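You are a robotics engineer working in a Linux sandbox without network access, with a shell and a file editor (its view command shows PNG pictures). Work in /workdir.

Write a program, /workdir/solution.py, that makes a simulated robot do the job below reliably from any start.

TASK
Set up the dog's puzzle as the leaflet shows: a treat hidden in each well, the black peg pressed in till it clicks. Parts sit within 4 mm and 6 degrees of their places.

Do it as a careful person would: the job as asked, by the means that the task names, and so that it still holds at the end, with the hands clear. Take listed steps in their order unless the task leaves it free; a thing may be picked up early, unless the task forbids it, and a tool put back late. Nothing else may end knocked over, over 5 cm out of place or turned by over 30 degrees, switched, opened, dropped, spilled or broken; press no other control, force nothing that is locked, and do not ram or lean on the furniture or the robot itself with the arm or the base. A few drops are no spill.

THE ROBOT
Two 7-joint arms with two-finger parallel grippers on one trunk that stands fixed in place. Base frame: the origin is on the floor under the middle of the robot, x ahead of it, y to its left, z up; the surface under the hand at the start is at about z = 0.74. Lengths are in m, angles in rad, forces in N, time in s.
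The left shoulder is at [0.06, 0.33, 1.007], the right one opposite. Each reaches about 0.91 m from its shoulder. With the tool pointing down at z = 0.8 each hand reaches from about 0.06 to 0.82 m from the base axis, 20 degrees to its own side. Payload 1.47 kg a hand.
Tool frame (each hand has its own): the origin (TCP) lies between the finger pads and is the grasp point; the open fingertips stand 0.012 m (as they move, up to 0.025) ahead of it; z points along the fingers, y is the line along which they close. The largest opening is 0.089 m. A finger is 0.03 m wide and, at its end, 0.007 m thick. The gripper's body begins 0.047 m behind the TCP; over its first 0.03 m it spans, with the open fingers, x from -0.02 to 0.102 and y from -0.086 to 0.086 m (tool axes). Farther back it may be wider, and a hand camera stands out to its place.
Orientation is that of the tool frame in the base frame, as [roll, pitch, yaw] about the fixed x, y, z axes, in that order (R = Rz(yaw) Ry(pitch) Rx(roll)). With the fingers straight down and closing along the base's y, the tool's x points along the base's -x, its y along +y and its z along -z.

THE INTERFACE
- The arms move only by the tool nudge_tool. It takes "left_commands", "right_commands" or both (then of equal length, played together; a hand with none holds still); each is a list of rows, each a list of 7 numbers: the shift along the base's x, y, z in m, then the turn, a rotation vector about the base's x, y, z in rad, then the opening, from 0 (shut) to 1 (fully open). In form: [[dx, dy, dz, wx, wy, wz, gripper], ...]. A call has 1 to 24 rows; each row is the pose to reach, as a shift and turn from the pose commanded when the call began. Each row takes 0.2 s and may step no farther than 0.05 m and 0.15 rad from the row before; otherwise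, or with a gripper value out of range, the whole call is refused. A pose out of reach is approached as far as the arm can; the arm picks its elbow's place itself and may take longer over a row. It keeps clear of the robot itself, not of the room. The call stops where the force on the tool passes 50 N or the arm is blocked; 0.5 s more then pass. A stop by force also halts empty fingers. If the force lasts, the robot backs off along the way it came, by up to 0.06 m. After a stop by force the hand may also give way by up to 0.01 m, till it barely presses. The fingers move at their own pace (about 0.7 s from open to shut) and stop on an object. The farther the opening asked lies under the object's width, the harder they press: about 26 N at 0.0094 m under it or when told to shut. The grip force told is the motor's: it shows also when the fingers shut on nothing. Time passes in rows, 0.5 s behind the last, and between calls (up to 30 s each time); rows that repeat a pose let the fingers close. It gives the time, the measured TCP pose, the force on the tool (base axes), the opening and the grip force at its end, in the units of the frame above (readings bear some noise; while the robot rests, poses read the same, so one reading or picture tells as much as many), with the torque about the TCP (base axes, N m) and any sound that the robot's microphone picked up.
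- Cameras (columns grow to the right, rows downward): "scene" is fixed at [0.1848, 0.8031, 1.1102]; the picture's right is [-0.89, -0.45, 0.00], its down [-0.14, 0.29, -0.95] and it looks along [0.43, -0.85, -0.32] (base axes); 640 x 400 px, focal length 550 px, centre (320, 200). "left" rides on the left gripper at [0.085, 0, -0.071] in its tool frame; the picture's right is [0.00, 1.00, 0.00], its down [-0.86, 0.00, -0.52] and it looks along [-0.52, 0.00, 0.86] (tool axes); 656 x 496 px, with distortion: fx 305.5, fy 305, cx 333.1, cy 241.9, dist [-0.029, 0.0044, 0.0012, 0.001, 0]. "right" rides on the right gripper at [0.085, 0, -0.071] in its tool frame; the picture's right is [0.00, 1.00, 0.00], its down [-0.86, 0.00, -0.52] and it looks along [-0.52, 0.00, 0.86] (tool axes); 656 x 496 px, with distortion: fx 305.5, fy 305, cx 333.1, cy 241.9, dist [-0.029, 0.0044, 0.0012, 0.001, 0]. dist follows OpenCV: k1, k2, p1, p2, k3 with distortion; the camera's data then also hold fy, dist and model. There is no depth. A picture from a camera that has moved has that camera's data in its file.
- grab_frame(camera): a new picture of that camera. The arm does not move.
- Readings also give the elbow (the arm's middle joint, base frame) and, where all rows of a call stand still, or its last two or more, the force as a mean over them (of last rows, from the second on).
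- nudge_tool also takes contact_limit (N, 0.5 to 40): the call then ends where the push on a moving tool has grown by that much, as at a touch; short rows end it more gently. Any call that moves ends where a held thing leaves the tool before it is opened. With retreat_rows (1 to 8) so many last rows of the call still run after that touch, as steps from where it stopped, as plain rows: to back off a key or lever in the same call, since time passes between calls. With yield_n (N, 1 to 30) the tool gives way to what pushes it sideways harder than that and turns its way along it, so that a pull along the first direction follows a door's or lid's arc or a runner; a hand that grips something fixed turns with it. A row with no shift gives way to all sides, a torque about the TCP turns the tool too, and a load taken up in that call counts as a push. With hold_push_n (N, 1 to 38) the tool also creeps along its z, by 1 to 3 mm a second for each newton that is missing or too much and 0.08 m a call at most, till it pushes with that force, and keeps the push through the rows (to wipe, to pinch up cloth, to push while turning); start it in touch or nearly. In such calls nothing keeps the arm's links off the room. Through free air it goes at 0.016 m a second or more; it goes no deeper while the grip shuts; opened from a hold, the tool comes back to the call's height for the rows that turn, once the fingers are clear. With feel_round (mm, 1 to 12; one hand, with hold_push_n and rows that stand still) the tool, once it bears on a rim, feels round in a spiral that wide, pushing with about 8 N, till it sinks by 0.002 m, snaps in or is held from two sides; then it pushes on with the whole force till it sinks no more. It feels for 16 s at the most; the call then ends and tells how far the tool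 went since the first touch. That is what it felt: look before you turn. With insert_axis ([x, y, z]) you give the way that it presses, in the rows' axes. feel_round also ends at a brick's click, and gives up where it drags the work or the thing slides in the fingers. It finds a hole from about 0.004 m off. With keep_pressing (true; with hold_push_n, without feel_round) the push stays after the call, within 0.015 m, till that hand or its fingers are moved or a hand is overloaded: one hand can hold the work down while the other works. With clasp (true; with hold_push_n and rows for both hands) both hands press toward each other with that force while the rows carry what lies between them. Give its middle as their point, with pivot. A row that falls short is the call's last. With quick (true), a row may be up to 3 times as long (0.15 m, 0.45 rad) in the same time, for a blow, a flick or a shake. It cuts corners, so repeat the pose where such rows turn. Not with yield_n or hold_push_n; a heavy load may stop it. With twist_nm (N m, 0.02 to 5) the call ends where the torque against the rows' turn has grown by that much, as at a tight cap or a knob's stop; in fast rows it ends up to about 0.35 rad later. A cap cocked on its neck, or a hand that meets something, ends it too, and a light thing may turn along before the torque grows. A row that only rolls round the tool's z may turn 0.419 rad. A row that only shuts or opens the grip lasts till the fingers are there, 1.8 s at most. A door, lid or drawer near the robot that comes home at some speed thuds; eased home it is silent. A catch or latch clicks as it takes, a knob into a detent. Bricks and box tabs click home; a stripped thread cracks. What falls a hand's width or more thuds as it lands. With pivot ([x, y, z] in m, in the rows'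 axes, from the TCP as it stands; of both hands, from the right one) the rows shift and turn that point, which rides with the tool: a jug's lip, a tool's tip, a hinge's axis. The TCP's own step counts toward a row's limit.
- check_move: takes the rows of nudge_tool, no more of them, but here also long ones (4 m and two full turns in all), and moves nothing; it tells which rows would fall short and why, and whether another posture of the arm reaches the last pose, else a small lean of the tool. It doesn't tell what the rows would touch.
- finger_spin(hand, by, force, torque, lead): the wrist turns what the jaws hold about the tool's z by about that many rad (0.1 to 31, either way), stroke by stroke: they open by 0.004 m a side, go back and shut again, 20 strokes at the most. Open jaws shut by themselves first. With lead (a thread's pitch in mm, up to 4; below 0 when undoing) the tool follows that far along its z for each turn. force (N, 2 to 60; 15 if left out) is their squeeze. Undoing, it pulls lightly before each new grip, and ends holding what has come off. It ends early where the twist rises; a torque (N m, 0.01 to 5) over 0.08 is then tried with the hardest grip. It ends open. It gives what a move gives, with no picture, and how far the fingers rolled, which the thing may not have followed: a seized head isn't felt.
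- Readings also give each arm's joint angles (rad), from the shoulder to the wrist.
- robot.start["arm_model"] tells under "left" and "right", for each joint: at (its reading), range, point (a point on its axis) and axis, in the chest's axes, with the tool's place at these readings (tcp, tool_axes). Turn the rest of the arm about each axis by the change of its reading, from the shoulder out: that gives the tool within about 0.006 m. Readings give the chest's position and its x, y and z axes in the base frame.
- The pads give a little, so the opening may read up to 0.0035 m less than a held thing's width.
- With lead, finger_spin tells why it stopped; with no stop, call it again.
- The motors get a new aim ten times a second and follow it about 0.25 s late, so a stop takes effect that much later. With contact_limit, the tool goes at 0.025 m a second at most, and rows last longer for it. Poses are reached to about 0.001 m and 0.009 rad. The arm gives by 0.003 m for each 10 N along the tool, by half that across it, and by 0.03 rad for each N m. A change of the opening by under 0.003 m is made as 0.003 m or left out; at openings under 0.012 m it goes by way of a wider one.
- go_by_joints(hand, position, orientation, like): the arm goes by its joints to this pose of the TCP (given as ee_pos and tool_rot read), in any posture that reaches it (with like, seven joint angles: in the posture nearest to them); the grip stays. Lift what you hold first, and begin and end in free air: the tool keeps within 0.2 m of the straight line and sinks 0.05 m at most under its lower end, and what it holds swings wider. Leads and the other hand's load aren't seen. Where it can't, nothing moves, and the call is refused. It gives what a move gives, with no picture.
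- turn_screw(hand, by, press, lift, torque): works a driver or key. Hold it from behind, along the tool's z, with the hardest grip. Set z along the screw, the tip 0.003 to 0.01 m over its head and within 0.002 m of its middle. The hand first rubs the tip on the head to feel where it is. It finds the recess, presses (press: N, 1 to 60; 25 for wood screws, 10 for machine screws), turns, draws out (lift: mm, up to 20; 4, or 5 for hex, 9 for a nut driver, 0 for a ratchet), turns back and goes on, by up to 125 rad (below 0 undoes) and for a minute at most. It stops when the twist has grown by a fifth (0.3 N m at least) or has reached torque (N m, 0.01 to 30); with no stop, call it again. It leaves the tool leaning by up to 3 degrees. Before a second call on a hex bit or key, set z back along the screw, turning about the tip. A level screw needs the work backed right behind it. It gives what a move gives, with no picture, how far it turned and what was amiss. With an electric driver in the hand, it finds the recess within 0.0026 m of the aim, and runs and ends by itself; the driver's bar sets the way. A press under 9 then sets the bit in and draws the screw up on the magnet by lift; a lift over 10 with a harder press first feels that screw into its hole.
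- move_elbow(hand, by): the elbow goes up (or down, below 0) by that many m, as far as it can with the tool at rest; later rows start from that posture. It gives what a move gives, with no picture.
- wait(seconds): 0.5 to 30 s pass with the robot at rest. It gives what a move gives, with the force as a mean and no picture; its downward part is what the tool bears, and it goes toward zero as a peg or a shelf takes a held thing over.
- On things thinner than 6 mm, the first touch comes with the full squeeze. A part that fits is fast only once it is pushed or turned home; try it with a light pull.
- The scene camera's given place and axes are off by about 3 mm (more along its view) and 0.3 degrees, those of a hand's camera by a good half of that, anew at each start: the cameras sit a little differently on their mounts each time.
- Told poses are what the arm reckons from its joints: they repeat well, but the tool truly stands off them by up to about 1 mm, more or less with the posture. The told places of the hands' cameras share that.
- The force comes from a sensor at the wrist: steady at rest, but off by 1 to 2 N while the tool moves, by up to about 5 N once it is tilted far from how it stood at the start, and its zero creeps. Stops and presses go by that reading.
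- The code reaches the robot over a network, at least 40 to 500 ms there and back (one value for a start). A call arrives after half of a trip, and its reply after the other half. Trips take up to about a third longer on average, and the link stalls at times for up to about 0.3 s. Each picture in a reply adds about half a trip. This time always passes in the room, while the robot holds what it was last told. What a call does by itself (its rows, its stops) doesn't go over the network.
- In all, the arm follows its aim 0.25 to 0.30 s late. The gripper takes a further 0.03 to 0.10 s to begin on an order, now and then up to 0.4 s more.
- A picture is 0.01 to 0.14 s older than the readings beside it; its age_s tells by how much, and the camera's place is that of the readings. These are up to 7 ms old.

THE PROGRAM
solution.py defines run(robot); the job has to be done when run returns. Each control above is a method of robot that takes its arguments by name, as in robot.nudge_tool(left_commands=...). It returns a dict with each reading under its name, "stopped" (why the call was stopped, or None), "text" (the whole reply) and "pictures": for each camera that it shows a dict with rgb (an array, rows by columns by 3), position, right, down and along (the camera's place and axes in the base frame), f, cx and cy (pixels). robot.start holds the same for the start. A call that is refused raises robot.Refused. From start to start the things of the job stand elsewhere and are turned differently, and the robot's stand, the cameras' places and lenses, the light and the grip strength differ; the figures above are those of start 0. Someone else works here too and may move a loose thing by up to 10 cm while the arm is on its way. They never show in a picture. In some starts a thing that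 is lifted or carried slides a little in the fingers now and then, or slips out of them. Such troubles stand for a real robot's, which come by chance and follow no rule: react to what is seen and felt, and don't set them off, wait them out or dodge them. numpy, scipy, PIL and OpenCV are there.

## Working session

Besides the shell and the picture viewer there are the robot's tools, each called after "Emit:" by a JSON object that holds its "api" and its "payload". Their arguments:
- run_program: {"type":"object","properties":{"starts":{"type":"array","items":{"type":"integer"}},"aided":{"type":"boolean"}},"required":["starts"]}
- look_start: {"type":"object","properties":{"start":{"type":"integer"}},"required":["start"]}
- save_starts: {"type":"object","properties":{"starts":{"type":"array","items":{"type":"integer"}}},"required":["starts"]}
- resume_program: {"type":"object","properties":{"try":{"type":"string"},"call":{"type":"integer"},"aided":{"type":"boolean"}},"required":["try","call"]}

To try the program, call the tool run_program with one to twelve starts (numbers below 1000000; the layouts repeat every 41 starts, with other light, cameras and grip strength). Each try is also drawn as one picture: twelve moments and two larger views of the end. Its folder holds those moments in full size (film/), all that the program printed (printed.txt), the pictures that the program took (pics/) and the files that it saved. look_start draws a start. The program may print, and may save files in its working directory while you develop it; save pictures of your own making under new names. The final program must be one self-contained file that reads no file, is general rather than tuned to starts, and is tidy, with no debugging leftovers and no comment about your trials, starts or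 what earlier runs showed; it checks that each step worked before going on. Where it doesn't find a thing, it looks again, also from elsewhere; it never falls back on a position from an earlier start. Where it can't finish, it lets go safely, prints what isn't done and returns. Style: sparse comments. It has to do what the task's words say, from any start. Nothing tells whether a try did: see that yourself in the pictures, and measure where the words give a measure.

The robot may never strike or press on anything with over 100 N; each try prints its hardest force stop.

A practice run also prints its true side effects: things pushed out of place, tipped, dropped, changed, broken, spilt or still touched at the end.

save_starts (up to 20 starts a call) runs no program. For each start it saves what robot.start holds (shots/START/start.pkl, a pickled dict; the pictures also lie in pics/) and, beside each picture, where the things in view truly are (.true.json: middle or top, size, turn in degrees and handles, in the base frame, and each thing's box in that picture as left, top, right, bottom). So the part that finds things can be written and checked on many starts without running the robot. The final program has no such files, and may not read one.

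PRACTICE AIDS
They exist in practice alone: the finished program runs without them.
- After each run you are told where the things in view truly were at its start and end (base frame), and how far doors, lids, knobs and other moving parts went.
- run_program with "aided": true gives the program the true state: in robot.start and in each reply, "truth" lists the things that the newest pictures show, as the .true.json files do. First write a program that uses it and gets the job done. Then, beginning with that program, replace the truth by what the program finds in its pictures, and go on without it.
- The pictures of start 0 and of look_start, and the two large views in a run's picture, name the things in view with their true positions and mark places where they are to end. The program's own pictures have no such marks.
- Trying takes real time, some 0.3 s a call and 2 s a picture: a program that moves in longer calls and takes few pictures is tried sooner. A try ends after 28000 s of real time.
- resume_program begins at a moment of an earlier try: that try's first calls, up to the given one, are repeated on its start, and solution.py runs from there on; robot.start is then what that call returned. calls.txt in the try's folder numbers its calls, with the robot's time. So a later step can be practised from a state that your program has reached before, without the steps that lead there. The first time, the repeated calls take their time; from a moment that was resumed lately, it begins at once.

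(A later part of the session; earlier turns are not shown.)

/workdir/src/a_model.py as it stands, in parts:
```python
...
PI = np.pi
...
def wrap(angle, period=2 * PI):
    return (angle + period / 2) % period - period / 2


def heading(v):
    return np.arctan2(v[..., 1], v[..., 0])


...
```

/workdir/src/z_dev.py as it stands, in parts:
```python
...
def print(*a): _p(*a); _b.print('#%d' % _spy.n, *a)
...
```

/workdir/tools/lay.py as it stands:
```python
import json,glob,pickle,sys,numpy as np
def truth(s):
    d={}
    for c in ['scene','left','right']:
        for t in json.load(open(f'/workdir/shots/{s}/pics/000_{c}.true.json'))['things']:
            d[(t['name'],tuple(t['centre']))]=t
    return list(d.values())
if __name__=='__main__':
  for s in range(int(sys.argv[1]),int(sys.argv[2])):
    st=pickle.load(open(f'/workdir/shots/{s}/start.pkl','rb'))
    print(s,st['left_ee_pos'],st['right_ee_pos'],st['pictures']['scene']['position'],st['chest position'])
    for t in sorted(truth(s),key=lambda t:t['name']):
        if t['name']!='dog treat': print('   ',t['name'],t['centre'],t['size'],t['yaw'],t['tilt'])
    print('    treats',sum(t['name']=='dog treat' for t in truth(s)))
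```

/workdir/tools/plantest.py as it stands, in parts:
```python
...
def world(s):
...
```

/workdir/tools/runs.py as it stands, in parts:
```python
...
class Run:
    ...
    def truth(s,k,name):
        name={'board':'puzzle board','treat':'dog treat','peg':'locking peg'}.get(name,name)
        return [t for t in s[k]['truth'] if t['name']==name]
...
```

Emit:
{"api": "run_program", "payload": {"starts": [1,4,5,6,7,8,9,10], "aided": true}}

```text
start 1: the program ran to its end; ended at 709 s after 277 calls; force stops 0; side effects: none; picture: runs/013_start1/film.png
truly, at the start (base frame, m): puzzle board middle [0.462, -0.026, 0.763], turned -14.0 degrees; dog treat middle [0.639, 0.329, 0.752], turned -121.0 degrees; dog treat middle [0.627, 0.286, 0.752], turned -114.0 degrees; dog treat middle [0.615, 0.243, 0.752], turned -107.0 degrees; dog treat middle [0.683, 0.317, 0.752], turned -100.0 degrees; dog treat middle [0.671, 0.274, 0.752], turned -93.0 degrees; dog treat middle [0.659, 0.23, 0.752], turned -86.0 degrees; blue lid middle [0.73, 0.489, 0.759], turned -78.0 degrees; red lid middle [0.746, 0.073, 0.759], turned -103.0 degrees; yellow lid middle [0.473, 0.407, 0.759], turned -117.0 degrees; orange slider middle [0.452, -0.227, 0.757], turned -164.0 degrees; purple slider middle [0.839, -0.399, 0.757], turned -138.0 degrees; green slider middle [0.549, -0.463, 0.757], turned -74.0 degrees; locking peg middle [0.554, -0.395, 0.75], turned -121.0 degrees
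truly, at the end (base frame, m): puzzle board middle [0.462, -0.026, 0.763], turned -14.0 degrees; dog treat middle [0.636, 0.33, 0.752], turned -122.0 degrees; dog treat middle [0.68, 0.317, 0.752], turned -101.0 degrees; dog treat middle [0.667, 0.274, 0.752], turned -94.0 degrees; blue lid middle [0.73, 0.489, 0.759], turned -78.0 degrees; red lid middle [0.746, 0.073, 0.759], turned -103.0 degrees; yellow lid middle [0.473, 0.407, 0.759], turned -117.0 degrees; orange slider middle [0.415, 0.032, 0.789], turned 166.0 degrees; purple slider middle [0.464, 0.02, 0.789], turned -14.0 degrees; green slider middle [0.366, 0.045, 0.789], turned -14.0 degrees; locking peg middle [0.509, 0.274, 0.75], turned 26.0 degrees; treat dish middle [0.645, 0.28, 0.746], turned -107.0 degrees
#68 Trying again: the fingers did not close on the treat
#147 Trying again: the purple slider slipped out of the fingers
#179 Trying again: there is no way to bring the peg
#193 Trying again: there is no way to bring the peg
#213 Trying again: there is no way to bring the peg
#226 Trying again: there is no way to bring the peg
#240 Trying again: there is no way to bring the peg
#252 Trying again: there is no way to bring the peg
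#265 Trying again: there is no way to bring the peg
#276 Trying again: there is no way to bring the peg
#276 Stopped: too many setbacks
#277 Not done: peg, treats in the ringed wells, blue lid, yellow lid, red lid
#277 real 1126 cpu 143

start 4: the program ran to its end; ended at 292 s after 164 calls; force stops 0; side effects: none; picture: runs/013_start4/film.png
truly, at the start (base frame, m): puzzle board middle [0.583, -0.105, 0.763], turned -89.0 degrees; dog treat middle [0.647, 0.22, 0.752], turned -95.0 degrees; dog treat middle [0.655, 0.175, 0.752], turned -88.0 degrees; dog treat middle [0.663, 0.131, 0.752], turned -81.0 degrees; dog treat middle [0.692, 0.228, 0.752], turned -74.0 degrees; dog treat middle [0.7, 0.183, 0.752], turned -67.0 degrees; dog treat middle [0.708, 0.139, 0.752], turned -60.0 degrees; blue lid middle [0.56, 0.251, 0.759], turned 41.0 degrees; red lid middle [0.929, 0.255, 0.759], turned -136.0 degrees; yellow lid middle [0.591, 0.398, 0.759], turned 174.0 degrees; orange slider middle [0.756, -0.18, 0.757], turned 1.0 degrees; purple slider middle [0.438, -0.356, 0.757], turned 113.0 degrees; green slider middle [0.433, -0.241, 0.757], turned 16.0 degrees; locking peg middle [0.761, -0.095, 0.75], turned -111.0 degrees; treat dish middle [0.677, 0.179, 0.746], turned -80.0 degrees
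truly, at the end (base frame, m): puzzle board middle [0.583, -0.105, 0.763], turned -89.0 degrees; dog treat middle [0.647, 0.22, 0.752], turned -95.0 degrees; dog treat middle [0.627, 0.005, 0.755], turned -90.0 degrees; dog treat middle [0.628, -0.096, 0.755], turned -86.0 degrees; dog treat middle [0.692, 0.228, 0.752], turned -74.0 degrees; dog treat middle [0.7, 0.183, 0.752], turned -67.0 degrees; dog treat middle [0.626, -0.046, 0.755], turned -112.0 degrees; blue lid middle [0.56, 0.251, 0.759], turned 41.0 degrees; red lid middle [0.929, 0.255, 0.759], turned -136.0 degrees; yellow lid middle [0.591, 0.398, 0.759], turned 174.0 degrees; orange slider middle [0.627, -0.044, 0.789], turned 91.0 degrees; purple slider middle [0.628, -0.095, 0.789], turned 91.0 degrees; green slider middle [0.627, 0.006, 0.789], turned -89.0 degrees; locking peg middle [0.761, -0.095, 0.75], turned -111.0 degrees; peg block middle [0.707, -0.323, 0.749], turned -90.0 degrees
#164 Not done: purple slider, peg, treats in the ringed wells, blue lid, yellow lid, red lid
#164 real 498 cpu 26

start 5: the program ran to its end; ended at 263 s after 133 calls; force stops 0; side effects: none; picture: runs/013_start5/film.png
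truly, at the start (base frame, m): puzzle board middle [0.45, -0.145, 0.763], turned -84.0 degrees; dog treat middle [0.67, 0.256, 0.752], turned -100.0 degrees; dog treat middle [0.674, 0.211, 0.752], turned -93.0 degrees; dog treat middle [0.678, 0.167, 0.752], turned -86.0 degrees; dog treat middle [0.716, 0.26, 0.752], turned -79.0 degrees; dog treat middle [0.72, 0.216, 0.752], turned -72.0 degrees; dog treat middle [0.724, 0.171, 0.752], turned -65.0 degrees; blue lid middle [0.701, 0.381, 0.759], turned -40.0 degrees; red lid middle [0.589, 0.185, 0.759], turned 34.0 degrees; yellow lid middle [0.476, 0.262, 0.759], turned 104.0 degrees; orange slider middle [0.436, -0.397, 0.757], turned -132.0 degrees; purple slider middle [0.603, -0.427, 0.757], turned 96.0 degrees; green slider middle [0.862, -0.321, 0.757], turned -112.0 degrees; locking peg middle [0.782, -0.342, 0.75], turned -15.0 degrees; treat dish middle [0.697, 0.213, 0.746], turned -85.0 degrees; peg block middle [0.707, -0.323, 0.749], turned -90.0 degrees
truly, at the end (base frame, m): puzzle board middle [0.45, -0.145, 0.763], turned -84.0 degrees; dog treat middle [0.67, 0.256, 0.752], turned -100.0 degrees; dog treat middle [0.674, 0.211, 0.752], turned -93.0 degrees; dog treat middle [0.678, 0.167, 0.752], turned -86.0 degrees; dog treat middle [0.716, 0.26, 0.752], turned -79.0 degrees; dog treat middle [0.72, 0.216, 0.752], turned -72.0 degrees; dog treat middle [0.724, 0.171, 0.752], turned -65.0 degrees; blue lid middle [0.701, 0.381, 0.759], turned -40.0 degrees; red lid middle [0.589, 0.185, 0.759], turned 34.0 degrees; yellow lid middle [0.476, 0.262, 0.759], turned 104.0 degrees; orange slider middle [0.436, -0.397, 0.757], turned -132.0 degrees; purple slider middle [0.603, -0.427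, 0.757], turned 96.0 degrees; green slider middle [0.862, -0.321, 0.757], turned -112.0 degrees; locking peg middle [0.782, -0.342, 0.75], turned -15.0 degrees; peg block middle [0.707, -0.323, 0.749], turned -90.0 degrees
#18 Trying again: the left hand found no way
#35 Trying again: the left hand found no way
#53 Trying again: the left hand found no way
#70 Trying again: the left hand found no way
#82 Trying again: the right hand found no way
#101 Trying again: the left hand found no way
#113 Trying again: the right hand found no way
#132 Trying again: the left hand found no way
#132 Stopped: too many setbacks
#133 Not done: treats in the channel, green slider, orange slider, purple slider, peg, treats in the ringed wells, blue lid, yellow lid, red lid
#133 real 380 cpu 19

start 6: the program ran to its end; ended at 524 s after 215 calls; force stops 0; side effects: none; picture: runs/013_start6/film.png
truly, at the start (base frame, m): puzzle board middle [0.622, -0.052, 0.763], turned 106.0 degrees; dog treat middle [0.686, 0.298, 0.752], turned -122.0 degrees; dog treat middle [0.673, 0.254, 0.752], turned -115.0 degrees; dog treat middle [0.66, 0.211, 0.752], turned -108.0 degrees; dog treat middle [0.73, 0.284, 0.752], turned -101.0 degrees; dog treat middle [0.717, 0.241, 0.752], turned -94.0 degrees; dog treat middle [0.704, 0.198, 0.752], turned -87.0 degrees; blue lid middle [0.541, 0.21, 0.759], turned -56.0 degrees; red lid middle [0.503, 0.375, 0.759], turned -171.0 degrees; yellow lid middle [0.824, 0.36, 0.759], turned -173.0 degrees; orange slider middle [0.574, -0.442, 0.757], turned -133.0 degrees; purple slider middle [0.712, -0.43, 0.757], turned 72.0 degrees; green slider middle [0.606, -0.315, 0.757], turned -120.0 degrees; locking peg middle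 [0.803, -0.276, 0.75], turned -35.0 degrees; peg block middle [0.707, -0.323, 0.749], turned -90.0 degrees; cup lid middle [0.597, 0.807, 0.747], turned -90.0 degrees
truly, at the end (base frame, m): puzzle board middle [0.622, -0.052, 0.763], turned 106.0 degrees; dog treat middle [0.686, 0.298, 0.752], turned -122.0 degrees; dog treat middle [0.673, 0.254, 0.752], turned -115.0 degrees; dog treat middle [0.595, -0.121, 0.755], turned -157.0 degrees; dog treat middle [0.73, 0.284, 0.752], turned -101.0 degrees; dog treat middle [0.58, -0.073, 0.755], turned -65.0 degrees; dog treat middle [0.607, -0.17, 0.755], turned -161.0 degrees; blue lid middle [0.541, 0.21, 0.759], turned -56.0 degrees; red lid middle [0.503, 0.375, 0.759], turned -171.0 degrees; yellow lid middle [0.824, 0.36, 0.759], turned -173.0 degrees; orange slider middle [0.594, -0.122, 0.789], turned -74.0 degrees; purple slider middle [0.58, -0.073, 0.789], turned 106.0 degrees; green slider middle [0.609, -0.17, 0.789], turned -74.0 degrees; locking peg middle [0.803, -0.276, 0.75], turned -35.0 degrees; peg block middle [0.707, -0.323, 0.749], turned -90.0 degrees
#158 Trying again: there is no way to bring the peg
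#166 Trying again: there is no way to bring the peg
#174 Trying again: there is no way to bring the peg
#182 Trying again: there is no way to bring the peg
#190 Trying again: there is no way to bring the peg
#197 Trying again: there is no way to bring the peg
#206 Trying again: there is no way to bring the peg
#214 Trying again: there is no way to bring the peg
#214 Stopped: too many setbacks
#215 Not done: peg, treats in the ringed wells, blue lid, yellow lid, red lid
#215 real 903 cpu 134

start 7: the program ran to its end; ended at 786 s after 389 calls; force stops 0; side effects: none; picture: runs/013_start7/film.png
truly, at the start (base frame, m): puzzle board middle [0.575, -0.036, 0.763], turned -89.0 degrees; dog treat middle [0.693, 0.273, 0.752], turned -101.0 degrees; dog treat middle [0.697, 0.228, 0.752], turned -94.0 degrees; dog treat middle [0.7, 0.183, 0.752], turned -87.0 degrees; dog treat middle [0.739, 0.276, 0.752], turned -80.0 degrees; dog treat middle [0.742, 0.231, 0.752], turned -73.0 degrees; dog treat middle [0.746, 0.187, 0.752], turned -66.0 degrees; blue lid middle [0.608, 0.321, 0.759], turned -66.0 degrees; red lid middle [0.854, 0.186, 0.759], turned -122.0 degrees; yellow lid middle [0.521, 0.25, 0.759], turned 111.0 degrees; orange slider middle [0.75, -0.102, 0.757], turned -1.0 degrees; purple slider middle [0.618, -0.411, 0.757], turned 132.0 degrees; green slider middle [0.454, -0.463, 0.757], turned 152.0 degrees; locking peg middle [0.443, -0.239, 0.75], turned -176.0 degrees; peg block middle [0.707, -0.323, 0.749], turned -90.0 degrees; treat dish middle [0.719, 0.23, 0.746], turned -86.0 degrees
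truly, at the end (base frame, m): puzzle board middle [0.575, -0.036, 0.763], turned -89.0 degrees; blue lid middle [0.527, -0.131, 0.784], turned -106.0 degrees; red lid middle [0.522, 0.057, 0.784], turned 134.0 degrees; yellow lid middle [0.525, -0.037, 0.784], turned 86.0 degrees; orange slider middle [0.619, 0.024, 0.789], turned -89.0 degrees; purple slider middle [0.62, -0.026, 0.789], turned 91.0 degrees; green slider middle [0.619, 0.075, 0.789], turned 91.0 degrees; locking peg middle [0.62, -0.063, 0.773], turned -159.0 degrees
#45 Trying again: the fingers did not get down to the treat
#144 Trying again: the purple slider is not where it was
#186 Trying again: there is no way to bring the peg
#211 Trying again: there is no way to bring the peg
#234 Trying again: there is no way to bring the peg
#389 The puzzle is set up.
#389 real 1307 cpu 110

start 8: the program ran to its end; ended at 681 s after 295 calls; force stops 0; side effects: none; picture: runs/013_start8/film.png
truly, at the start (base frame, m): puzzle board middle [0.583, -0.029, 0.763], turned 90.0 degrees; dog treat middle [0.686, 0.343, 0.752], turned -91.0 degrees; dog treat middle [0.697, 0.299, 0.752], turned -84.0 degrees; dog treat middle [0.708, 0.256, 0.752], turned -77.0 degrees; dog treat middle [0.73, 0.354, 0.752], turned -70.0 degrees; dog treat middle [0.741, 0.31, 0.752], turned -63.0 degrees; dog treat middle [0.752, 0.267, 0.752], turned -56.0 degrees; blue lid middle [0.563, 0.233, 0.759], turned -31.0 degrees; red lid middle [0.783, 0.163, 0.759], turned -34.0 degrees; yellow lid middle [0.676, 0.462, 0.759], turned -50.0 degrees; orange slider middle [0.703, -0.488, 0.757], turned 84.0 degrees; purple slider middle [0.606, -0.395, 0.757], turned 2.0 degrees; green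 slider middle [0.418, -0.274, 0.757], turned -143.0 degrees; locking peg middle [0.763, -0.006, 0.75], turned 97.0 degrees; peg block middle [0.707, -0.273, 0.749], turned -90.0 degrees
truly, at the end (base frame, m): puzzle board middle [0.582, -0.03, 0.763], turned 90.0 degrees; dog treat middle [0.686, 0.343, 0.752], turned -91.0 degrees; dog treat middle [0.73, 0.354, 0.752], turned -70.0 degrees; dog treat middle [0.741, 0.31, 0.752], turned -63.0 degrees; blue lid middle [0.563, 0.233, 0.759], turned -31.0 degrees; red lid middle [0.783, 0.163, 0.759], turned -34.0 degrees; yellow lid middle [0.676, 0.462, 0.759], turned -50.0 degrees; orange slider middle [0.537, -0.088, 0.789], turned 91.0 degrees; purple slider middle [0.537, -0.037, 0.789], turned 90.0 degrees; locking peg middle [0.763, -0.006, 0.75], turned 97.0 degrees
#168 Trying again: there is no way to bring the peg
#184 Trying again: there is no way to bring the peg
#211 Trying again: there is no way to bring the peg
#238 Trying again: there is no way to bring the peg
#246 Trying again: there is no way to bring the peg
#262 Trying again: there is no way to bring the peg
#278 Trying again: there is no way to bring the peg
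#294 Trying again: there is no way to bring the peg
#294 Stopped: too many setbacks
#295 Not done: peg, treats in the ringed wells, blue lid, yellow lid, red lid
#295 real 1079 cpu 145

start 9: the program ran to its end; ended at 558 s after 233 calls; force stops 0; side effects: none; picture: runs/013_start9/film.png
truly, at the start (base frame, m): puzzle board middle [0.554, -0.05, 0.763], turned -100.0 degrees; dog treat middle [0.711, 0.278, 0.752], turned -109.0 degrees; dog treat middle [0.708, 0.233, 0.752], turned -102.0 degrees; dog treat middle [0.705, 0.188, 0.752], turned -95.0 degrees; dog treat middle [0.757, 0.275, 0.752], turned -88.0 degrees; dog treat middle [0.754, 0.23, 0.752], turned -81.0 degrees; dog treat middle [0.751, 0.185, 0.752], turned -74.0 degrees; blue lid middle [0.623, 0.34, 0.759], turned -164.0 degrees; red lid middle [0.747, 0.096, 0.759], turned -133.0 degrees; yellow lid middle [0.5, 0.225, 0.759], turned -147.0 degrees; orange slider middle [0.406, -0.354, 0.757], turned -24.0 degrees; purple slider middle [0.747, -0.149, 0.757], turned 68.0 degrees; green slider middle [0.588, -0.44, 0.757], turned 120.0 degrees; locking peg middle [0.761, -0.397, 0.75], turned -74.0 degrees; cup lid middle [0.597, 0.807, 0.747], turned -90.0 degrees; grounds cup middle [0.587, 0.907, 0.774], turned -90.0 degrees
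truly, at the end (base frame, m): puzzle board middle [0.554, -0.05, 0.763], turned -100.0 degrees; dog treat middle [0.711, 0.278, 0.752], turned -109.0 degrees; dog treat middle [0.617, 0.051, 0.755], turned -103.0 degrees; dog treat middle [0.6, -0.049, 0.755], turned -98.0 degrees; dog treat middle [0.757, 0.275, 0.752], turned -88.0 degrees; dog treat middle [0.753, 0.23, 0.752], turned -81.0 degrees; dog treat middle [0.608, 0.0, 0.755], turned -103.0 degrees; blue lid middle [0.623, 0.34, 0.759], turned -164.0 degrees; red lid middle [0.747, 0.096, 0.759], turned -133.0 degrees; yellow lid middle [0.5, 0.225, 0.759], turned -147.0 degrees; orange slider middle [0.608, 0.002, 0.789], turned 80.0 degrees; purple slider middle [0.6, -0.049, 0.789], turned 80.0 degrees; green slider middle [0.617, 0.052, 0.789], turned 80.0 degrees; locking peg middle [0.761, -0.397, 0.75], turned -74.0 degrees; peg block middle [0.707, -0.323, 0.749], turned -90.0 degrees
#102 Trying again: the green slider is not where it was
#168 Trying again: there is no way to bring the peg
#175 Trying again: there is no way to bring the peg
#188 Trying again: there is no way to bring the peg
#194 Trying again: there is no way to bring the peg
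#207 Trying again: there is no way to bring the peg
#213 Trying again: there is no way to bring the peg
#220 Trying again: there is no way to bring the peg
#232 Trying again: there is no way to bring the peg
#232 Stopped: too many setbacks
#233 Not done: peg, treats in the ringed wells, blue lid, yellow lid, red lid
#233 real 926 cpu 145

start 10: the program ran to its end; ended at 361 s after 175 calls; force stops 0; side effects: none; picture: runs/013_start10/film.png
truly, at the start (base frame, m): puzzle board middle [0.529, -0.14, 0.763], turned 97.0 degrees; dog treat middle [0.674, 0.206, 0.752], turned -112.0 degrees; dog treat middle [0.669, 0.161, 0.752], turned -105.0 degrees; dog treat middle [0.663, 0.116, 0.752], turned -98.0 degrees; dog treat middle [0.719, 0.2, 0.752], turned -91.0 degrees; dog treat middle [0.714, 0.156, 0.752], turned -84.0 degrees; dog treat middle [0.709, 0.111, 0.752], turned -77.0 degrees; blue lid middle [0.426, 0.15, 0.759], turned 44.0 degrees; red lid middle [0.621, 0.455, 0.759], turned 174.0 degrees; yellow lid middle [0.818, 0.258, 0.759], turned -22.0 degrees; orange slider middle [0.809, -0.407, 0.757], turned 132.0 degrees; purple slider middle [0.711, -0.122, 0.757], turned 33.0 degrees; green slider middle [0.637, -0.408, 0.757], turned 55.0 degrees; locking peg middle [0.741, -0.442, 0.75], turned -6.0 degrees; peg block middle [0.707, -0.323, 0.749], turned -90.0 degrees; cup lid middle [0.597, 0.807, 0.747], turned -90.0 degrees
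truly, at the end (base frame, m): puzzle board middle [0.529, -0.14, 0.763], turned 97.0 degrees; dog treat middle [0.674, 0.206, 0.752], turned -112.0 degrees; dog treat middle [0.489, -0.15, 0.755], turned -82.0 degrees; dog treat middle [0.499, -0.253, 0.755], turned -173.0 degrees; dog treat middle [0.719, 0.2, 0.752], turned -91.0 degrees; dog treat middle [0.714, 0.156, 0.752], turned -84.0 degrees; dog treat middle [0.493, -0.204, 0.755], turned -87.0 degrees; yellow lid middle [0.818, 0.258, 0.759], turned -22.0 degrees; orange slider middle [0.493, -0.205, 0.789], turned 97.0 degrees; purple slider middle [0.486, -0.154, 0.789], turned 97.0 degrees; green slider middle [0.499, -0.255, 0.789], turned 97.0 degrees; locking peg middle [0.741, -0.442, 0.75], turned -6.0 degrees; peg block middle [0.707, -0.323, 0.749], turned -90.0 degrees; leaflet middle [0.936, -0.068, 0.873], turned -89.0 degrees
#156 Trying again: there is no way to bring the peg
#162 Trying again: the right hand found no way
#165 Trying again: the right hand found no way
#167 Trying again: the right hand found no way
#169 Trying again: the right hand found no way
#171 Trying again: the right hand found no way
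#173 Trying again: the right hand found no way
#175 Trying again: the right hand found no way
#175 Stopped: too many setbacks
#175 The right hand stays where it is: the right hand found no way
#175 Not done: peg, treats in the ringed wells, blue lid, yellow lid, red lid
#175 real 608 cpu 44
```

```bash
cd /workdir; cat tools/plantest.py; for s in 1 6 7 8 9 10; do echo == $s; grep "plan .* peg\|stages" runs/013_start$s/log.txt | head -6 | cut -c1-160; done; echo; tail -32 runs/013_start4/log.txt | cut -c1-200
```

```text
from vis import *
from lay import truth
import pickle,time
class Fake:
    Refused=RuntimeError
    def __init__(s,st): s.start=st
def world(s):
    J=Job(Fake(pickle.load(open(f'/workdir/shots/{s}/start.pkl','rb'))))
    V=[a.look(J.robot.start) for a in J.arms]
    J.leaflet.T=spot_leaflet(V)
    by={t.name:t for t in [*J.sliders.values(),*J.lids.values(),J.block]}; by['puzzle board']=J.board
    for t in sorted(truth(s),key=lambda t:t['name']=='locking peg'):
        T=frame([*t['centre'][:2],t['foot_top_z'][0]],UP*np.radians(t['yaw']))
        if t['name'] in by: by[t['name']].T=T
        if t['name']=='dog treat': J.treats.append(Thing('treat','treat','brown')); J.treats[-1].T=T
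        if t['name']=='locking peg':
            f=[x for v in V for x in spot(J.peg,v,J.board.solid()) if norm(apply(x[1],J.peg.middle)-t['centre'])<.03]
            J.peg.T=f[0][1] if f else frame([*t['centre'][:2],.74])@resting_poses(J.peg)[1]
    J.dish=[t.centre for t in J.treats]
    for a in J.arms: warp(a,np.array([.36,.46*np.sign(a.shoulder[1]),1,0,0,0])); a.parked_q=a.q
    return J
def warp(a,pose):
    q=a.q[None]
    for p in line(a.pose,pose,30)[0]: q=a.solve(q,p[None],3,.3)
    a.q=q[0]; a.pose=pose
def targets(J):
    B=J.board
    for t,w in zip(sorted(J.treats,key=lambda t:t.T[1,3]),[*CHANNEL_WELLS.values(),*ROUND_WELLS.values()]): yield t,Place(on_board(w,FLOOR-5),B,PI/2),None
    for c,t in J.sliders.items(): yield t,Place(on_board(BAY,FLOOR),B,PI),on_board(CHANNEL_WELLS[c],FLOOR)
    yield J.peg,Place(on_board(PEG_HOLE,FLOOR-12),B),on_board(PEG_HOLE,1)
    for c,t in J.lids.items(): yield t,Place(on_board(ROUND_WELLS[c],FLOOR-7),B),on_board(ROUND_WELLS[c],FLOOR-7)
if __name__=='__main__':
  for s in range(int(sys.argv[1]),int(sys.argv[2])):
    J=world(s); out=[]; t0=time.time()
    for t,pl,end in targets(J):
        c,arm,path,g=J.plan(t,[pl])
        out.append(t.kind[0]+('%s%.1f/%.1f'%(arm.side[0].upper(),c,g[4]) if g is not None else 'XX'))
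        if c>6:
            st=J.stages(t,pl); r=J.plan(t,st) if st else [np.inf]
            out.append('(%d %.1f %.1f)'%(len(st),min([x.cost for x in st]+[99]),r[0]))
        if t.kind=='slider':
            t.T=pl.pose(); out.append('>%.1f'%min(J.approaches(a,t,J.heights(t),-J.offset(t,end)[0]*J.board.T[:3,0])[1].min() for a in J.arms))
        t.T=None if end is None else J.board.T@end
    print(s,' '.join(out),'%.0fs'%(time.time()-t0),flush=True)
== 1
    plan None peg cost inf None
    stages []
    plan left peg cost 5.56 [ 0.54 -0.37  0.77 -1.    0.74  0.  ]
    plan None peg cost inf None
    stages []
    plan None peg cost inf None
== 6
    plan None peg cost inf None
    stages []
    plan None peg cost inf None
    stages []
    plan None peg cost inf None
    stages []
== 7
    plan None peg cost inf None
    stages [5.51 5.64 5.74 5.97 6.32 6.37 6.54 6.55 6.66 6.76]
    plan right peg cost 6.85 [ 0.46 -0.24  0.77  0.06  0.    0.  ]
    plan left peg cost 5.63 [ 0.42  0.24  0.77 -1.58  0.74  0.  ]
    plan left peg cost 5.74 [ 0.42  0.26  0.77 -1.57  0.74  0.  ]
    plan left peg cost 6.08 [ 0.42  0.26  0.77 -1.57  0.74  0.  ]
== 8
    plan None peg cost inf None
    stages []
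    plan None peg cost inf None
    stages []
    plan None peg cost inf None
    stages []
== 9
    plan None peg cost inf None
    stages []
    plan None peg cost inf None
    stages []
    plan None peg cost inf None
    stages []
== 10
    plan None peg cost inf None
    stages []

#142 LOOK 31 right hover<set_down
    sight_load (0.92 180) grip [-0.07 -0.09 12.12] axis [-0.01  0.01 -1.  ] purple slider [ 628.33 -209.37  824.28] yaw 89.8 lean 0.7 | err [-0.67 -0.37 -0.72] yaw 91.0 tilt 0
    track_board (0.93 590) {0.93} board [ 583.13 -104.43  762.99] yaw -89.4 lean 0.0 | err [ 0.13  0.57 -0.01] yaw -89.0 tilt 0
#143 t257 r set_down<bring  [ 629.4 -209.   825. ] F [0.3, -0.1, -0.5] op 20.8/25 
#144 t259 r set_down<bring {'contact_limit': 4} [ 629.8 -208.8  817.4] F [0.2, 0.0, -0.5] op 20.8/24 {'stopped': 'stopped in row 7 (right hand): the force on the tool changed by as much as was asked'}
#145 t260 r grip<set_down  [ 629.8 -208.8  817.4] F [0.0, -0.1, -0.2] op 20.8/25 
#146 t262 r set_down<bring  [ 629.4 -208.9  845.2] F [0.4, -0.1, -0.4] op 20.8/25 
#147 LOOK 32 right set_down<bring
    sight_load (0.90 177) grip [-0.07  0.06 12.29] axis [-0.01  0.01 -1.  ] purple slider [ 629.53 -209.11  821.91] yaw 90.6 lean 0.2 | err [-0.47 -0.11 -0.09] yaw 91.0 tilt 1
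    track_board (0.94 568) {0.93} board [ 583.25 -104.57  762.71] yaw -89.4 lean 0.0 | err [ 0.25  0.43 -0.29] yaw -89.0 tilt 0
#148 t264 r set_down<bring  [ 629.  -209.   824.5] F [0.3, 0.0, -0.3] op 20.8/25 
#149 t266 r set_down<bring {'contact_limit': 4} [ 629.3 -208.9  812.1] F [0.1, -0.4, 0.2] op 20.8/25 
#150 t267 r grip<release  [ 629.2 -208.9  812.1] F [0.4, -0.2, -0.2] op 28.0/0 
#151 t269 r rise<release  [ 629.2 -208.9  872.2] F [0.4, -0.1, -0.3] op 28.0/0 
#152 t271 r take<shift  [ 629.4 -209.7  863.7] F [0.3, -0.1, -0.2] op 41.9/0 
#153 LOOK 33 right take<shift
    sight True [0.92] purple slider [ 629.06 -209.3   788.19] yaw 91.3 lean 0.2 | err [ 0.06 -0.3  -0.81] yaw 91.0 tilt 0
#154 t272 r take<shift  [ 629.4 -209.7  835.1] F [0.4, -0.2, -0.2] op 41.9/0 
#155 t274 r take<shift {'contact_limit': 4} [ 629.4 -208.9  813.4] F [0.4, 0.0, -0.1] op 41.9/0 
#156 t276 r grip<take  [ 629.5 -208.9  813.8] F [0.4, 0.0, 0.2] op 20.8/25 
#157 t278 r shift<slide {'contact_limit': 6} [ 628.9 -170.5  813.6] F [0.4, -0.1, -0.3] op 20.8/24 
#158 t281 r shift<slide {'contact_limit': 6} [ 628.1 -132.9  814.1] F [0.3, -0.3, -0.4] op 20.8/25 
#159 t283 r shift<slide {'contact_limit': 6} [628.3 -94.9 814.3] F [-0.3, -0.4, -0.3] op 20.8/25 
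#160 t284 r grip<release  [628.3 -94.9 814.3] F [0.4, -0.2, -0.4] op 28.0/0 
#161 t286 r rise<release  [628.3 -95.2 874.4] F [0.4, -0.2, -0.5] op 28.0/0 
#162 t288 r view_of<shift  [ 619.8 -144.   850. ] F [0.6, -0.1, -0.5] op 88.8/0 
#163 LOOK 34 right view_of<shift
    track_board (0.94 838) {0.97} board [ 582.99 -104.95  762.94] yaw -89.5 lean 0.0 | err [-0.01  0.05 -0.06] yaw -89.0 tilt 0
    sight True [0.97] purple slider [631.7  -94.12 790.02] yaw 90.8 lean 0.3 | err [3.7  0.88 1.02] yaw 91.0 tilt 0
#164 t292 r park<run  [ 359.7 -459.3  999.8] F [0.5, -0.2, -0.5] op 88.8/0 
Not done: purple slider, peg, treats in the ringed wells, blue lid, yellow lid, red lid
real 498 cpu 26
```

```bash
cd /workdir; head -42 runs/013_start5/log.txt | cut -c1-200; echo; grep -n -A22 "plan .* peg" runs/013_start10/log.txt | head -48 | cut -c1-200
```

```text
#1 t5 l park<survey  [360.2 460.6 999.7] F [0.3, -0.2, 0.3] op 88.8/0 
#2 t9 r park<survey  [ 360.  -460.2  999.7] F [-0.1, 0.2, 0.0] op 88.8/0 
#3 t11 r straighten<park {'hand': 'right'} [ 359.7 -460.3  999.7] F [0.0, -0.1, 0.3] op 88.8/0 
#4 t14 r view_of<find_board  [ 419.6 -181.   994.9] F [0.0, -0.2, 0.1] op 88.8/0 
#5 LOOK 1 right view_of<find_board
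    track_board (0.94 1454) {0.93} board [ 449.64 -144.59  766.56] yaw -84.4 lean 0.0 | err [-0.36  0.41  3.56] yaw -84.0 tilt 0
#6 t18 r view_of<calibrate  [ 415.3 -112.2  907.6] F [0.1, -0.1, -0.1] op 88.8/0 
#7 LOOK 2 right view_of<calibrate
#8 t22 r view_of<calibrate  [ 493.  -124.1  907.9] F [-0.4, -0.1, -0.1] op 88.8/0 
#9 t24 r straighten<view_of {'hand': 'right'} [ 493.  -123.3  907.9] F [-0.2, -0.1, 0.1] op 88.8/0 
#10 LOOK 3 right view_of<calibrate
#11 t26 r view_of<calibrate  [ 493.  -124.9  907.4] F [-0.3, -0.1, -0.5] op 88.8/0 
#12 t26 r straighten<view_of {'hand': 'right'} [ 493.  -124.5  907.5] F [0.0, 0.1, 0.4] op 88.8/0 
#13 LOOK 4 right view_of<calibrate
#14 t31 r view_of<calibrate  [ 466.2 -189.   907.4] F [0.3, 0.4, 0.0] op 88.8/0 
#15 LOOK 5 right view_of<calibrate
    track_board (0.92 1274) {0.90} board [ 449.8  -145.5   762.84] yaw -84.2 lean 0.0 | err [-0.2  -0.5  -0.16] yaw -84.0 tilt 0
    calibrate [ 0.61  0.27  3.82  0.82 -0.04 -1.81]
#16 t34 r park<view_of  [ 360.2 -460.7 1000.3] F [-0.1, 0.3, -0.1] op 88.8/0 
#17 t38 l view_of<calibrate  [ 484.  -113.   904.2] F [0.7, 0.2, 0.0] op 88.8/0 
#18 LOOK 6 left view_of<calibrate
    calibrate FAILED (0.92 1274) 
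    survey FAILED (0.92 1274) 
Trying again: the left hand found no way
#19 t43 l park<survey  [ 359.4  460.1 1000.2] F [0.3, 0.0, -0.1] op 88.8/0 
#20 t46 r view_of<find_board  [ 443.8 -190.2  994.6] F [-0.1, 0.0, 0.0] op 88.8/0 
#21 LOOK 7 right view_of<find_board
    track_board (0.94 1498) {0.93} board [ 450.03 -145.7   763.1 ] yaw -84.2 lean 0.0 | err [ 0.03 -0.7   0.1 ] yaw -84.0 tilt 0
#22 t51 r view_of<calibrate  [ 458.5 -153.5  911. ] F [0.1, 0.2, 0.0] op 88.8/0 
#23 t52 r straighten<view_of {'hand': 'right'} [ 458.8 -153.9  911.7] F [-0.5, 0.5, 0.1] op 88.8/0 
#24 LOOK 8 right view_of<calibrate
#25 t55 r view_of<calibrate  [ 493.1 -125.2  903.6] F [0.0, 0.1, 0.1] op 88.8/0 
#26 t56 r straighten<view_of {'hand': 'right'} [ 492.8 -125.7  903.9] F [0.0, 0.0, 0.2] op 88.8/0 
#27 LOOK 9 right view_of<calibrate
#28 t58 r view_of<calibrate  [ 493.6 -124.7  904.1] F [0.1, 0.0, 0.1] op 88.8/0 
#29 t59 r straighten<view_of {'hand': 'right'} [ 494. -125.  904.] F [-0.2, 0.0, 0.1] op 88.8/0 
#30 LOOK 10 right view_of<calibrate
#31 t63 r view_of<calibrate  [ 467.3 -189.4  905.1] F [0.3, -0.1, 0.5] op 88.8/0 
#32 LOOK 11 right view_of<calibrate
    track_board (0.93 1286) {0.91} board [ 449.85 -145.2   762.84] yaw -84.3 lean 0.0 | err [-0.15 -0.2  -0.16] yaw -84.0 tilt 0
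    calibrate [ 0.36 -0.23  3.76 -1.04  0.21 -0.27]
#33 t67 r park<view_of  [ 359.  -460.3 1000.1] F [0.1, 0.2, 0.1] op 88.8/0 

223:    plan None peg cost inf None
224-    stages []
225-Trying again: there is no way to bring the peg
226-#157 t338 r view_of<locate  [ 695.4 -435.   901. ] F [0.1, 0.4, 0.7] op 88.8/0 
227-#158 t340 r straighten<view_of {'hand': 'right'} [ 695.1 -435.2  900.8] F [0.1, 0.4, 0.2] op 88.8/0 
228-#159 LOOK 35 right view_of<locate
229-#160 t344 r view_of<examine  [ 740.7 -438.4  862.1] F [-0.2, 0.2, 0.4] op 88.8/0 
230-#161 t346 r straighten<view_of {'hand': 'right'} [ 740.7 -438.3  862.5] F [0.2, 0.6, 0.2] op 88.8/0 
231-#162 LOOK 36 right view_of<examine
232-    examine FAILED (0.44 61) [0.39]
233-Trying again: the right hand found no way
234-    park FAILED (0.44 61) [0.39]
235-    park FAILED (0.44 61) [0.39]
236-#163 t348 r view_of<locate  [ 753.3 -261.5 1001.6] F [0.6, 0.3, 0.6] op 88.8/0 
237-#164 t350 r straighten<view_of {'hand': 'right'} [ 753.2 -261.7 1001.3] F [0.6, -0.1, 0.6] op 88.8/0 
238-#165 LOOK 37 right view_of<locate
239-    examine FAILED (0.22 31) [0.11]
240-Trying again: the right hand found no way
241-    park FAILED (0.22 31) [0.11]
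242-    park FAILED (0.22 31) [0.11]
243-#166 t352 r view_of<locate  [ 753.8 -262.6 1001.9] F [0.3, 0.1, 0.4] op 88.8/0 
244-#167 LOOK 38 right view_of<locate
245-    examine FAILED (0.20 28) [0.10]
```

```bash
cd /workdir/tools; cat lay.py | head -30; cat > /tmp/t.py <<'E'
import sys; sys.path.insert(0,'/workdir/tools')
from runs import *
from plantest import *
R=Run('013_start10')
J=world(10); a=J.right
print(a.range.T, a.zero, a.axes[6])
for k in (34,35,36,37,38):
    T=R[k]['tool']; print(k,T[:3,3],'yaw',wrap(heading(T[:3,1])+PI/2),'tilt',np.arctan2(T[2,0],-T[2,2]), 'out',heading(T[:3,3]-a.shoulder))
print([ (n,None if T is None else T[:3,3]) for n,T in R[36]['things']])
for s in range(20):
    print(s,[(t['name'][:8],t['centre'][:2],t['yaw']) for t in truth(s) if t['name'] in('puzzle board','locking peg','leaflet','peg block')])
E
python /tmp/t.py | cut -c1-700
```

```text
import json,glob,pickle,sys,numpy as np
def truth(s):
    d={}
    for c in ['scene','left','right']:
        for t in json.load(open(f'/workdir/shots/{s}/pics/000_{c}.true.json'))['things']:
            d[(t['name'],tuple(t['centre']))]=t
    return list(d.values())
if __name__=='__main__':
  for s in range(int(sys.argv[1]),int(sys.argv[2])):
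    st=pickle.load(open(f'/workdir/shots/{s}/start.pkl','rb'))
    print(s,st['left_ee_pos'],st['right_ee_pos'],st['pictures']['scene']['position'],st['chest position'])
    for t in sorted(truth(s),key=lambda t:t['name']):
        if t['name']!='dog treat': print('   ',t['name'],t['centre'],t['size'],t['yaw'],t['tilt'])
    print('    treats',sum(t['name']=='dog treat' for t in truth(s)))
[[-3.05 -2.02 -3.05 -0.05 -3.05 -1.66 -3.05]
 [ 3.05  2.06  3.05  3.16  3.05  3.11  3.05]] [-1.08  0.62  1.55  1.75 -0.63  1.41 -2.56] [ 0. -0. -1.]
34 [ 0.48 -0.2   0.85] yaw 1.396770301999707 tilt 0.39800006274552363 out 0.2965092535723792
35 [ 0.7  -0.44  0.9 ] yaw -0.1623303711715316 tilt 0.3980131900492429 out -0.16405019784623806
36 [ 0.74 -0.44  0.86] yaw -1.4659964073315521 tilt 0.0010000064536103128 out -0.1576807879945599
37 [ 0.75 -0.26  1.  ] yaw -0.9571933449421328 tilt 0.40300564197140015 out 0.0983826449696495
38 [ 0.75 -0.26  1.  ] yaw -0.956228057977226 tilt 0.3950000623758224 out 0.09701284378560107
[('board', array([ 0.53, -0.14,  0.74])), ('leaflet', array([ 0.84, -0.07,  0.74])), ('peg block', array([ 0.71, -0.32,  0.74])), ('green slider', array([ 0.5 , -0.26,  0.77])), ('orange slider', array([ 0.49, -0.21,  0.77])), ('purple slider', array([ 0.49, -0.15,  0.77])), ('blue lid', array([0.43, 0.15, 0.74])), ('yellow lid', array([0.82, 0.26, 0.74])), ('red lid', array([0.62, 0.45, 0.74])), ('treat', array([0.72, 0.2 , 0.74])), ('treat', array([0.67, 0.21, 0.74])), ('treat', array([0.71, 0.15, 0.74]))]
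0 [('puzzle b', [0.549, -0.071], 94.0), ('locking ', [0.56, -0.482], -106.0), ('peg bloc', [0.707, -0.323], -90.0)]
1 [('puzzle b', [0.462, -0.026], -14.0), ('locking ', [0.554, -0.395], -121.0)]
2 [('puzzle b', [0.553, -0.085], -91.0), ('locking ', [0.567, -0.348], 2.0)]
3 [('puzzle b', [0.549, -0.064], -111.0), ('locking ', [0.765, -0.242], -38.0), ('peg bloc', [0.707, -0.323], -90.0)]
4 [('puzzle b', [0.583, -0.105], -89.0), ('locking ', [0.761, -0.095], -111.0)]
5 [('puzzle b', [0.45, -0.145], -84.0), ('locking ', [0.782, -0.342], -15.0), ('peg bloc', [0.707, -0.323], -90.0)]
6 [('puzzle b', [0.622, -0.052], 106.0), ('locking ', [0.803, -0.276], -35.0), ('peg bloc', [0.707, -0.323], -90.0)]
7 [('puzzle b', [0.575, -0.036], -89.0), ('locking ', [0.443, -0.239], -176.0), ('peg bloc', [0.707, -0.323], -90.0)]
8 [('puzzle b', [0.583, -0.029], 90.0), ('locking ', [0.763, -0.006], 97.0), ('peg bloc', [0.707, -0.273], -90.0)]
9 [('puzzle b', [0.554, -0.05], -100.0), ('locking ', [0.761, -0.397], -74.0)]
10 [('puzzle b', [0.529, -0.14], 97.0), ('locking ', [0.741, -0.442], -6.0), ('peg bloc', [0.707, -0.323], -90.0)]
11 [('puzzle b', [0.496, -0.056], -135.0), ('locking ', [0.728, -0.128], 24.0), ('peg bloc', [0.707, -0.323], -90.0)]
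12 [('puzzle b', [0.458, -0.113], -89.0), ('locking ', [0.485, -0.466], -12.0)]
13 [('puzzle b', [0.603, -0.109], -88.0), ('locking ', [0.599, -0.338], -73.0), ('peg bloc', [0.707, -0.323], -90.0)]
14 [('puzzle b', [0.57, -0.17], -95.0), ('locking ', [0.775, -0.115], 96.0)]
15 [('puzzle b', [0.592, 0.018], 5.0), ('locking ', [0.477, -0.477], -179.0), ('peg bloc', [0.707, -0.323], -90.0)]
16 [('puzzle b', [0.517, -0.078], -152.0), ('locking ', [0.623, -0.324], 44.0)]
17 [('puzzle b', [0.479, -0.097], -103.0), ('locking ', [0.657, -0.122], 60.0), ('peg bloc', [0.707, -0.323], -90.0)]
18 [('puzzle b', [0.573, -0.019], 21.0), ('locking ', [0.703, -0.208], 44.0)]
19 [('puzzle b', [0.582, 0.003], -21.0), ('locking ', [0.605, -0.184], 7.0), ('peg bloc', [0.707, -0.273], -90.0)]
```

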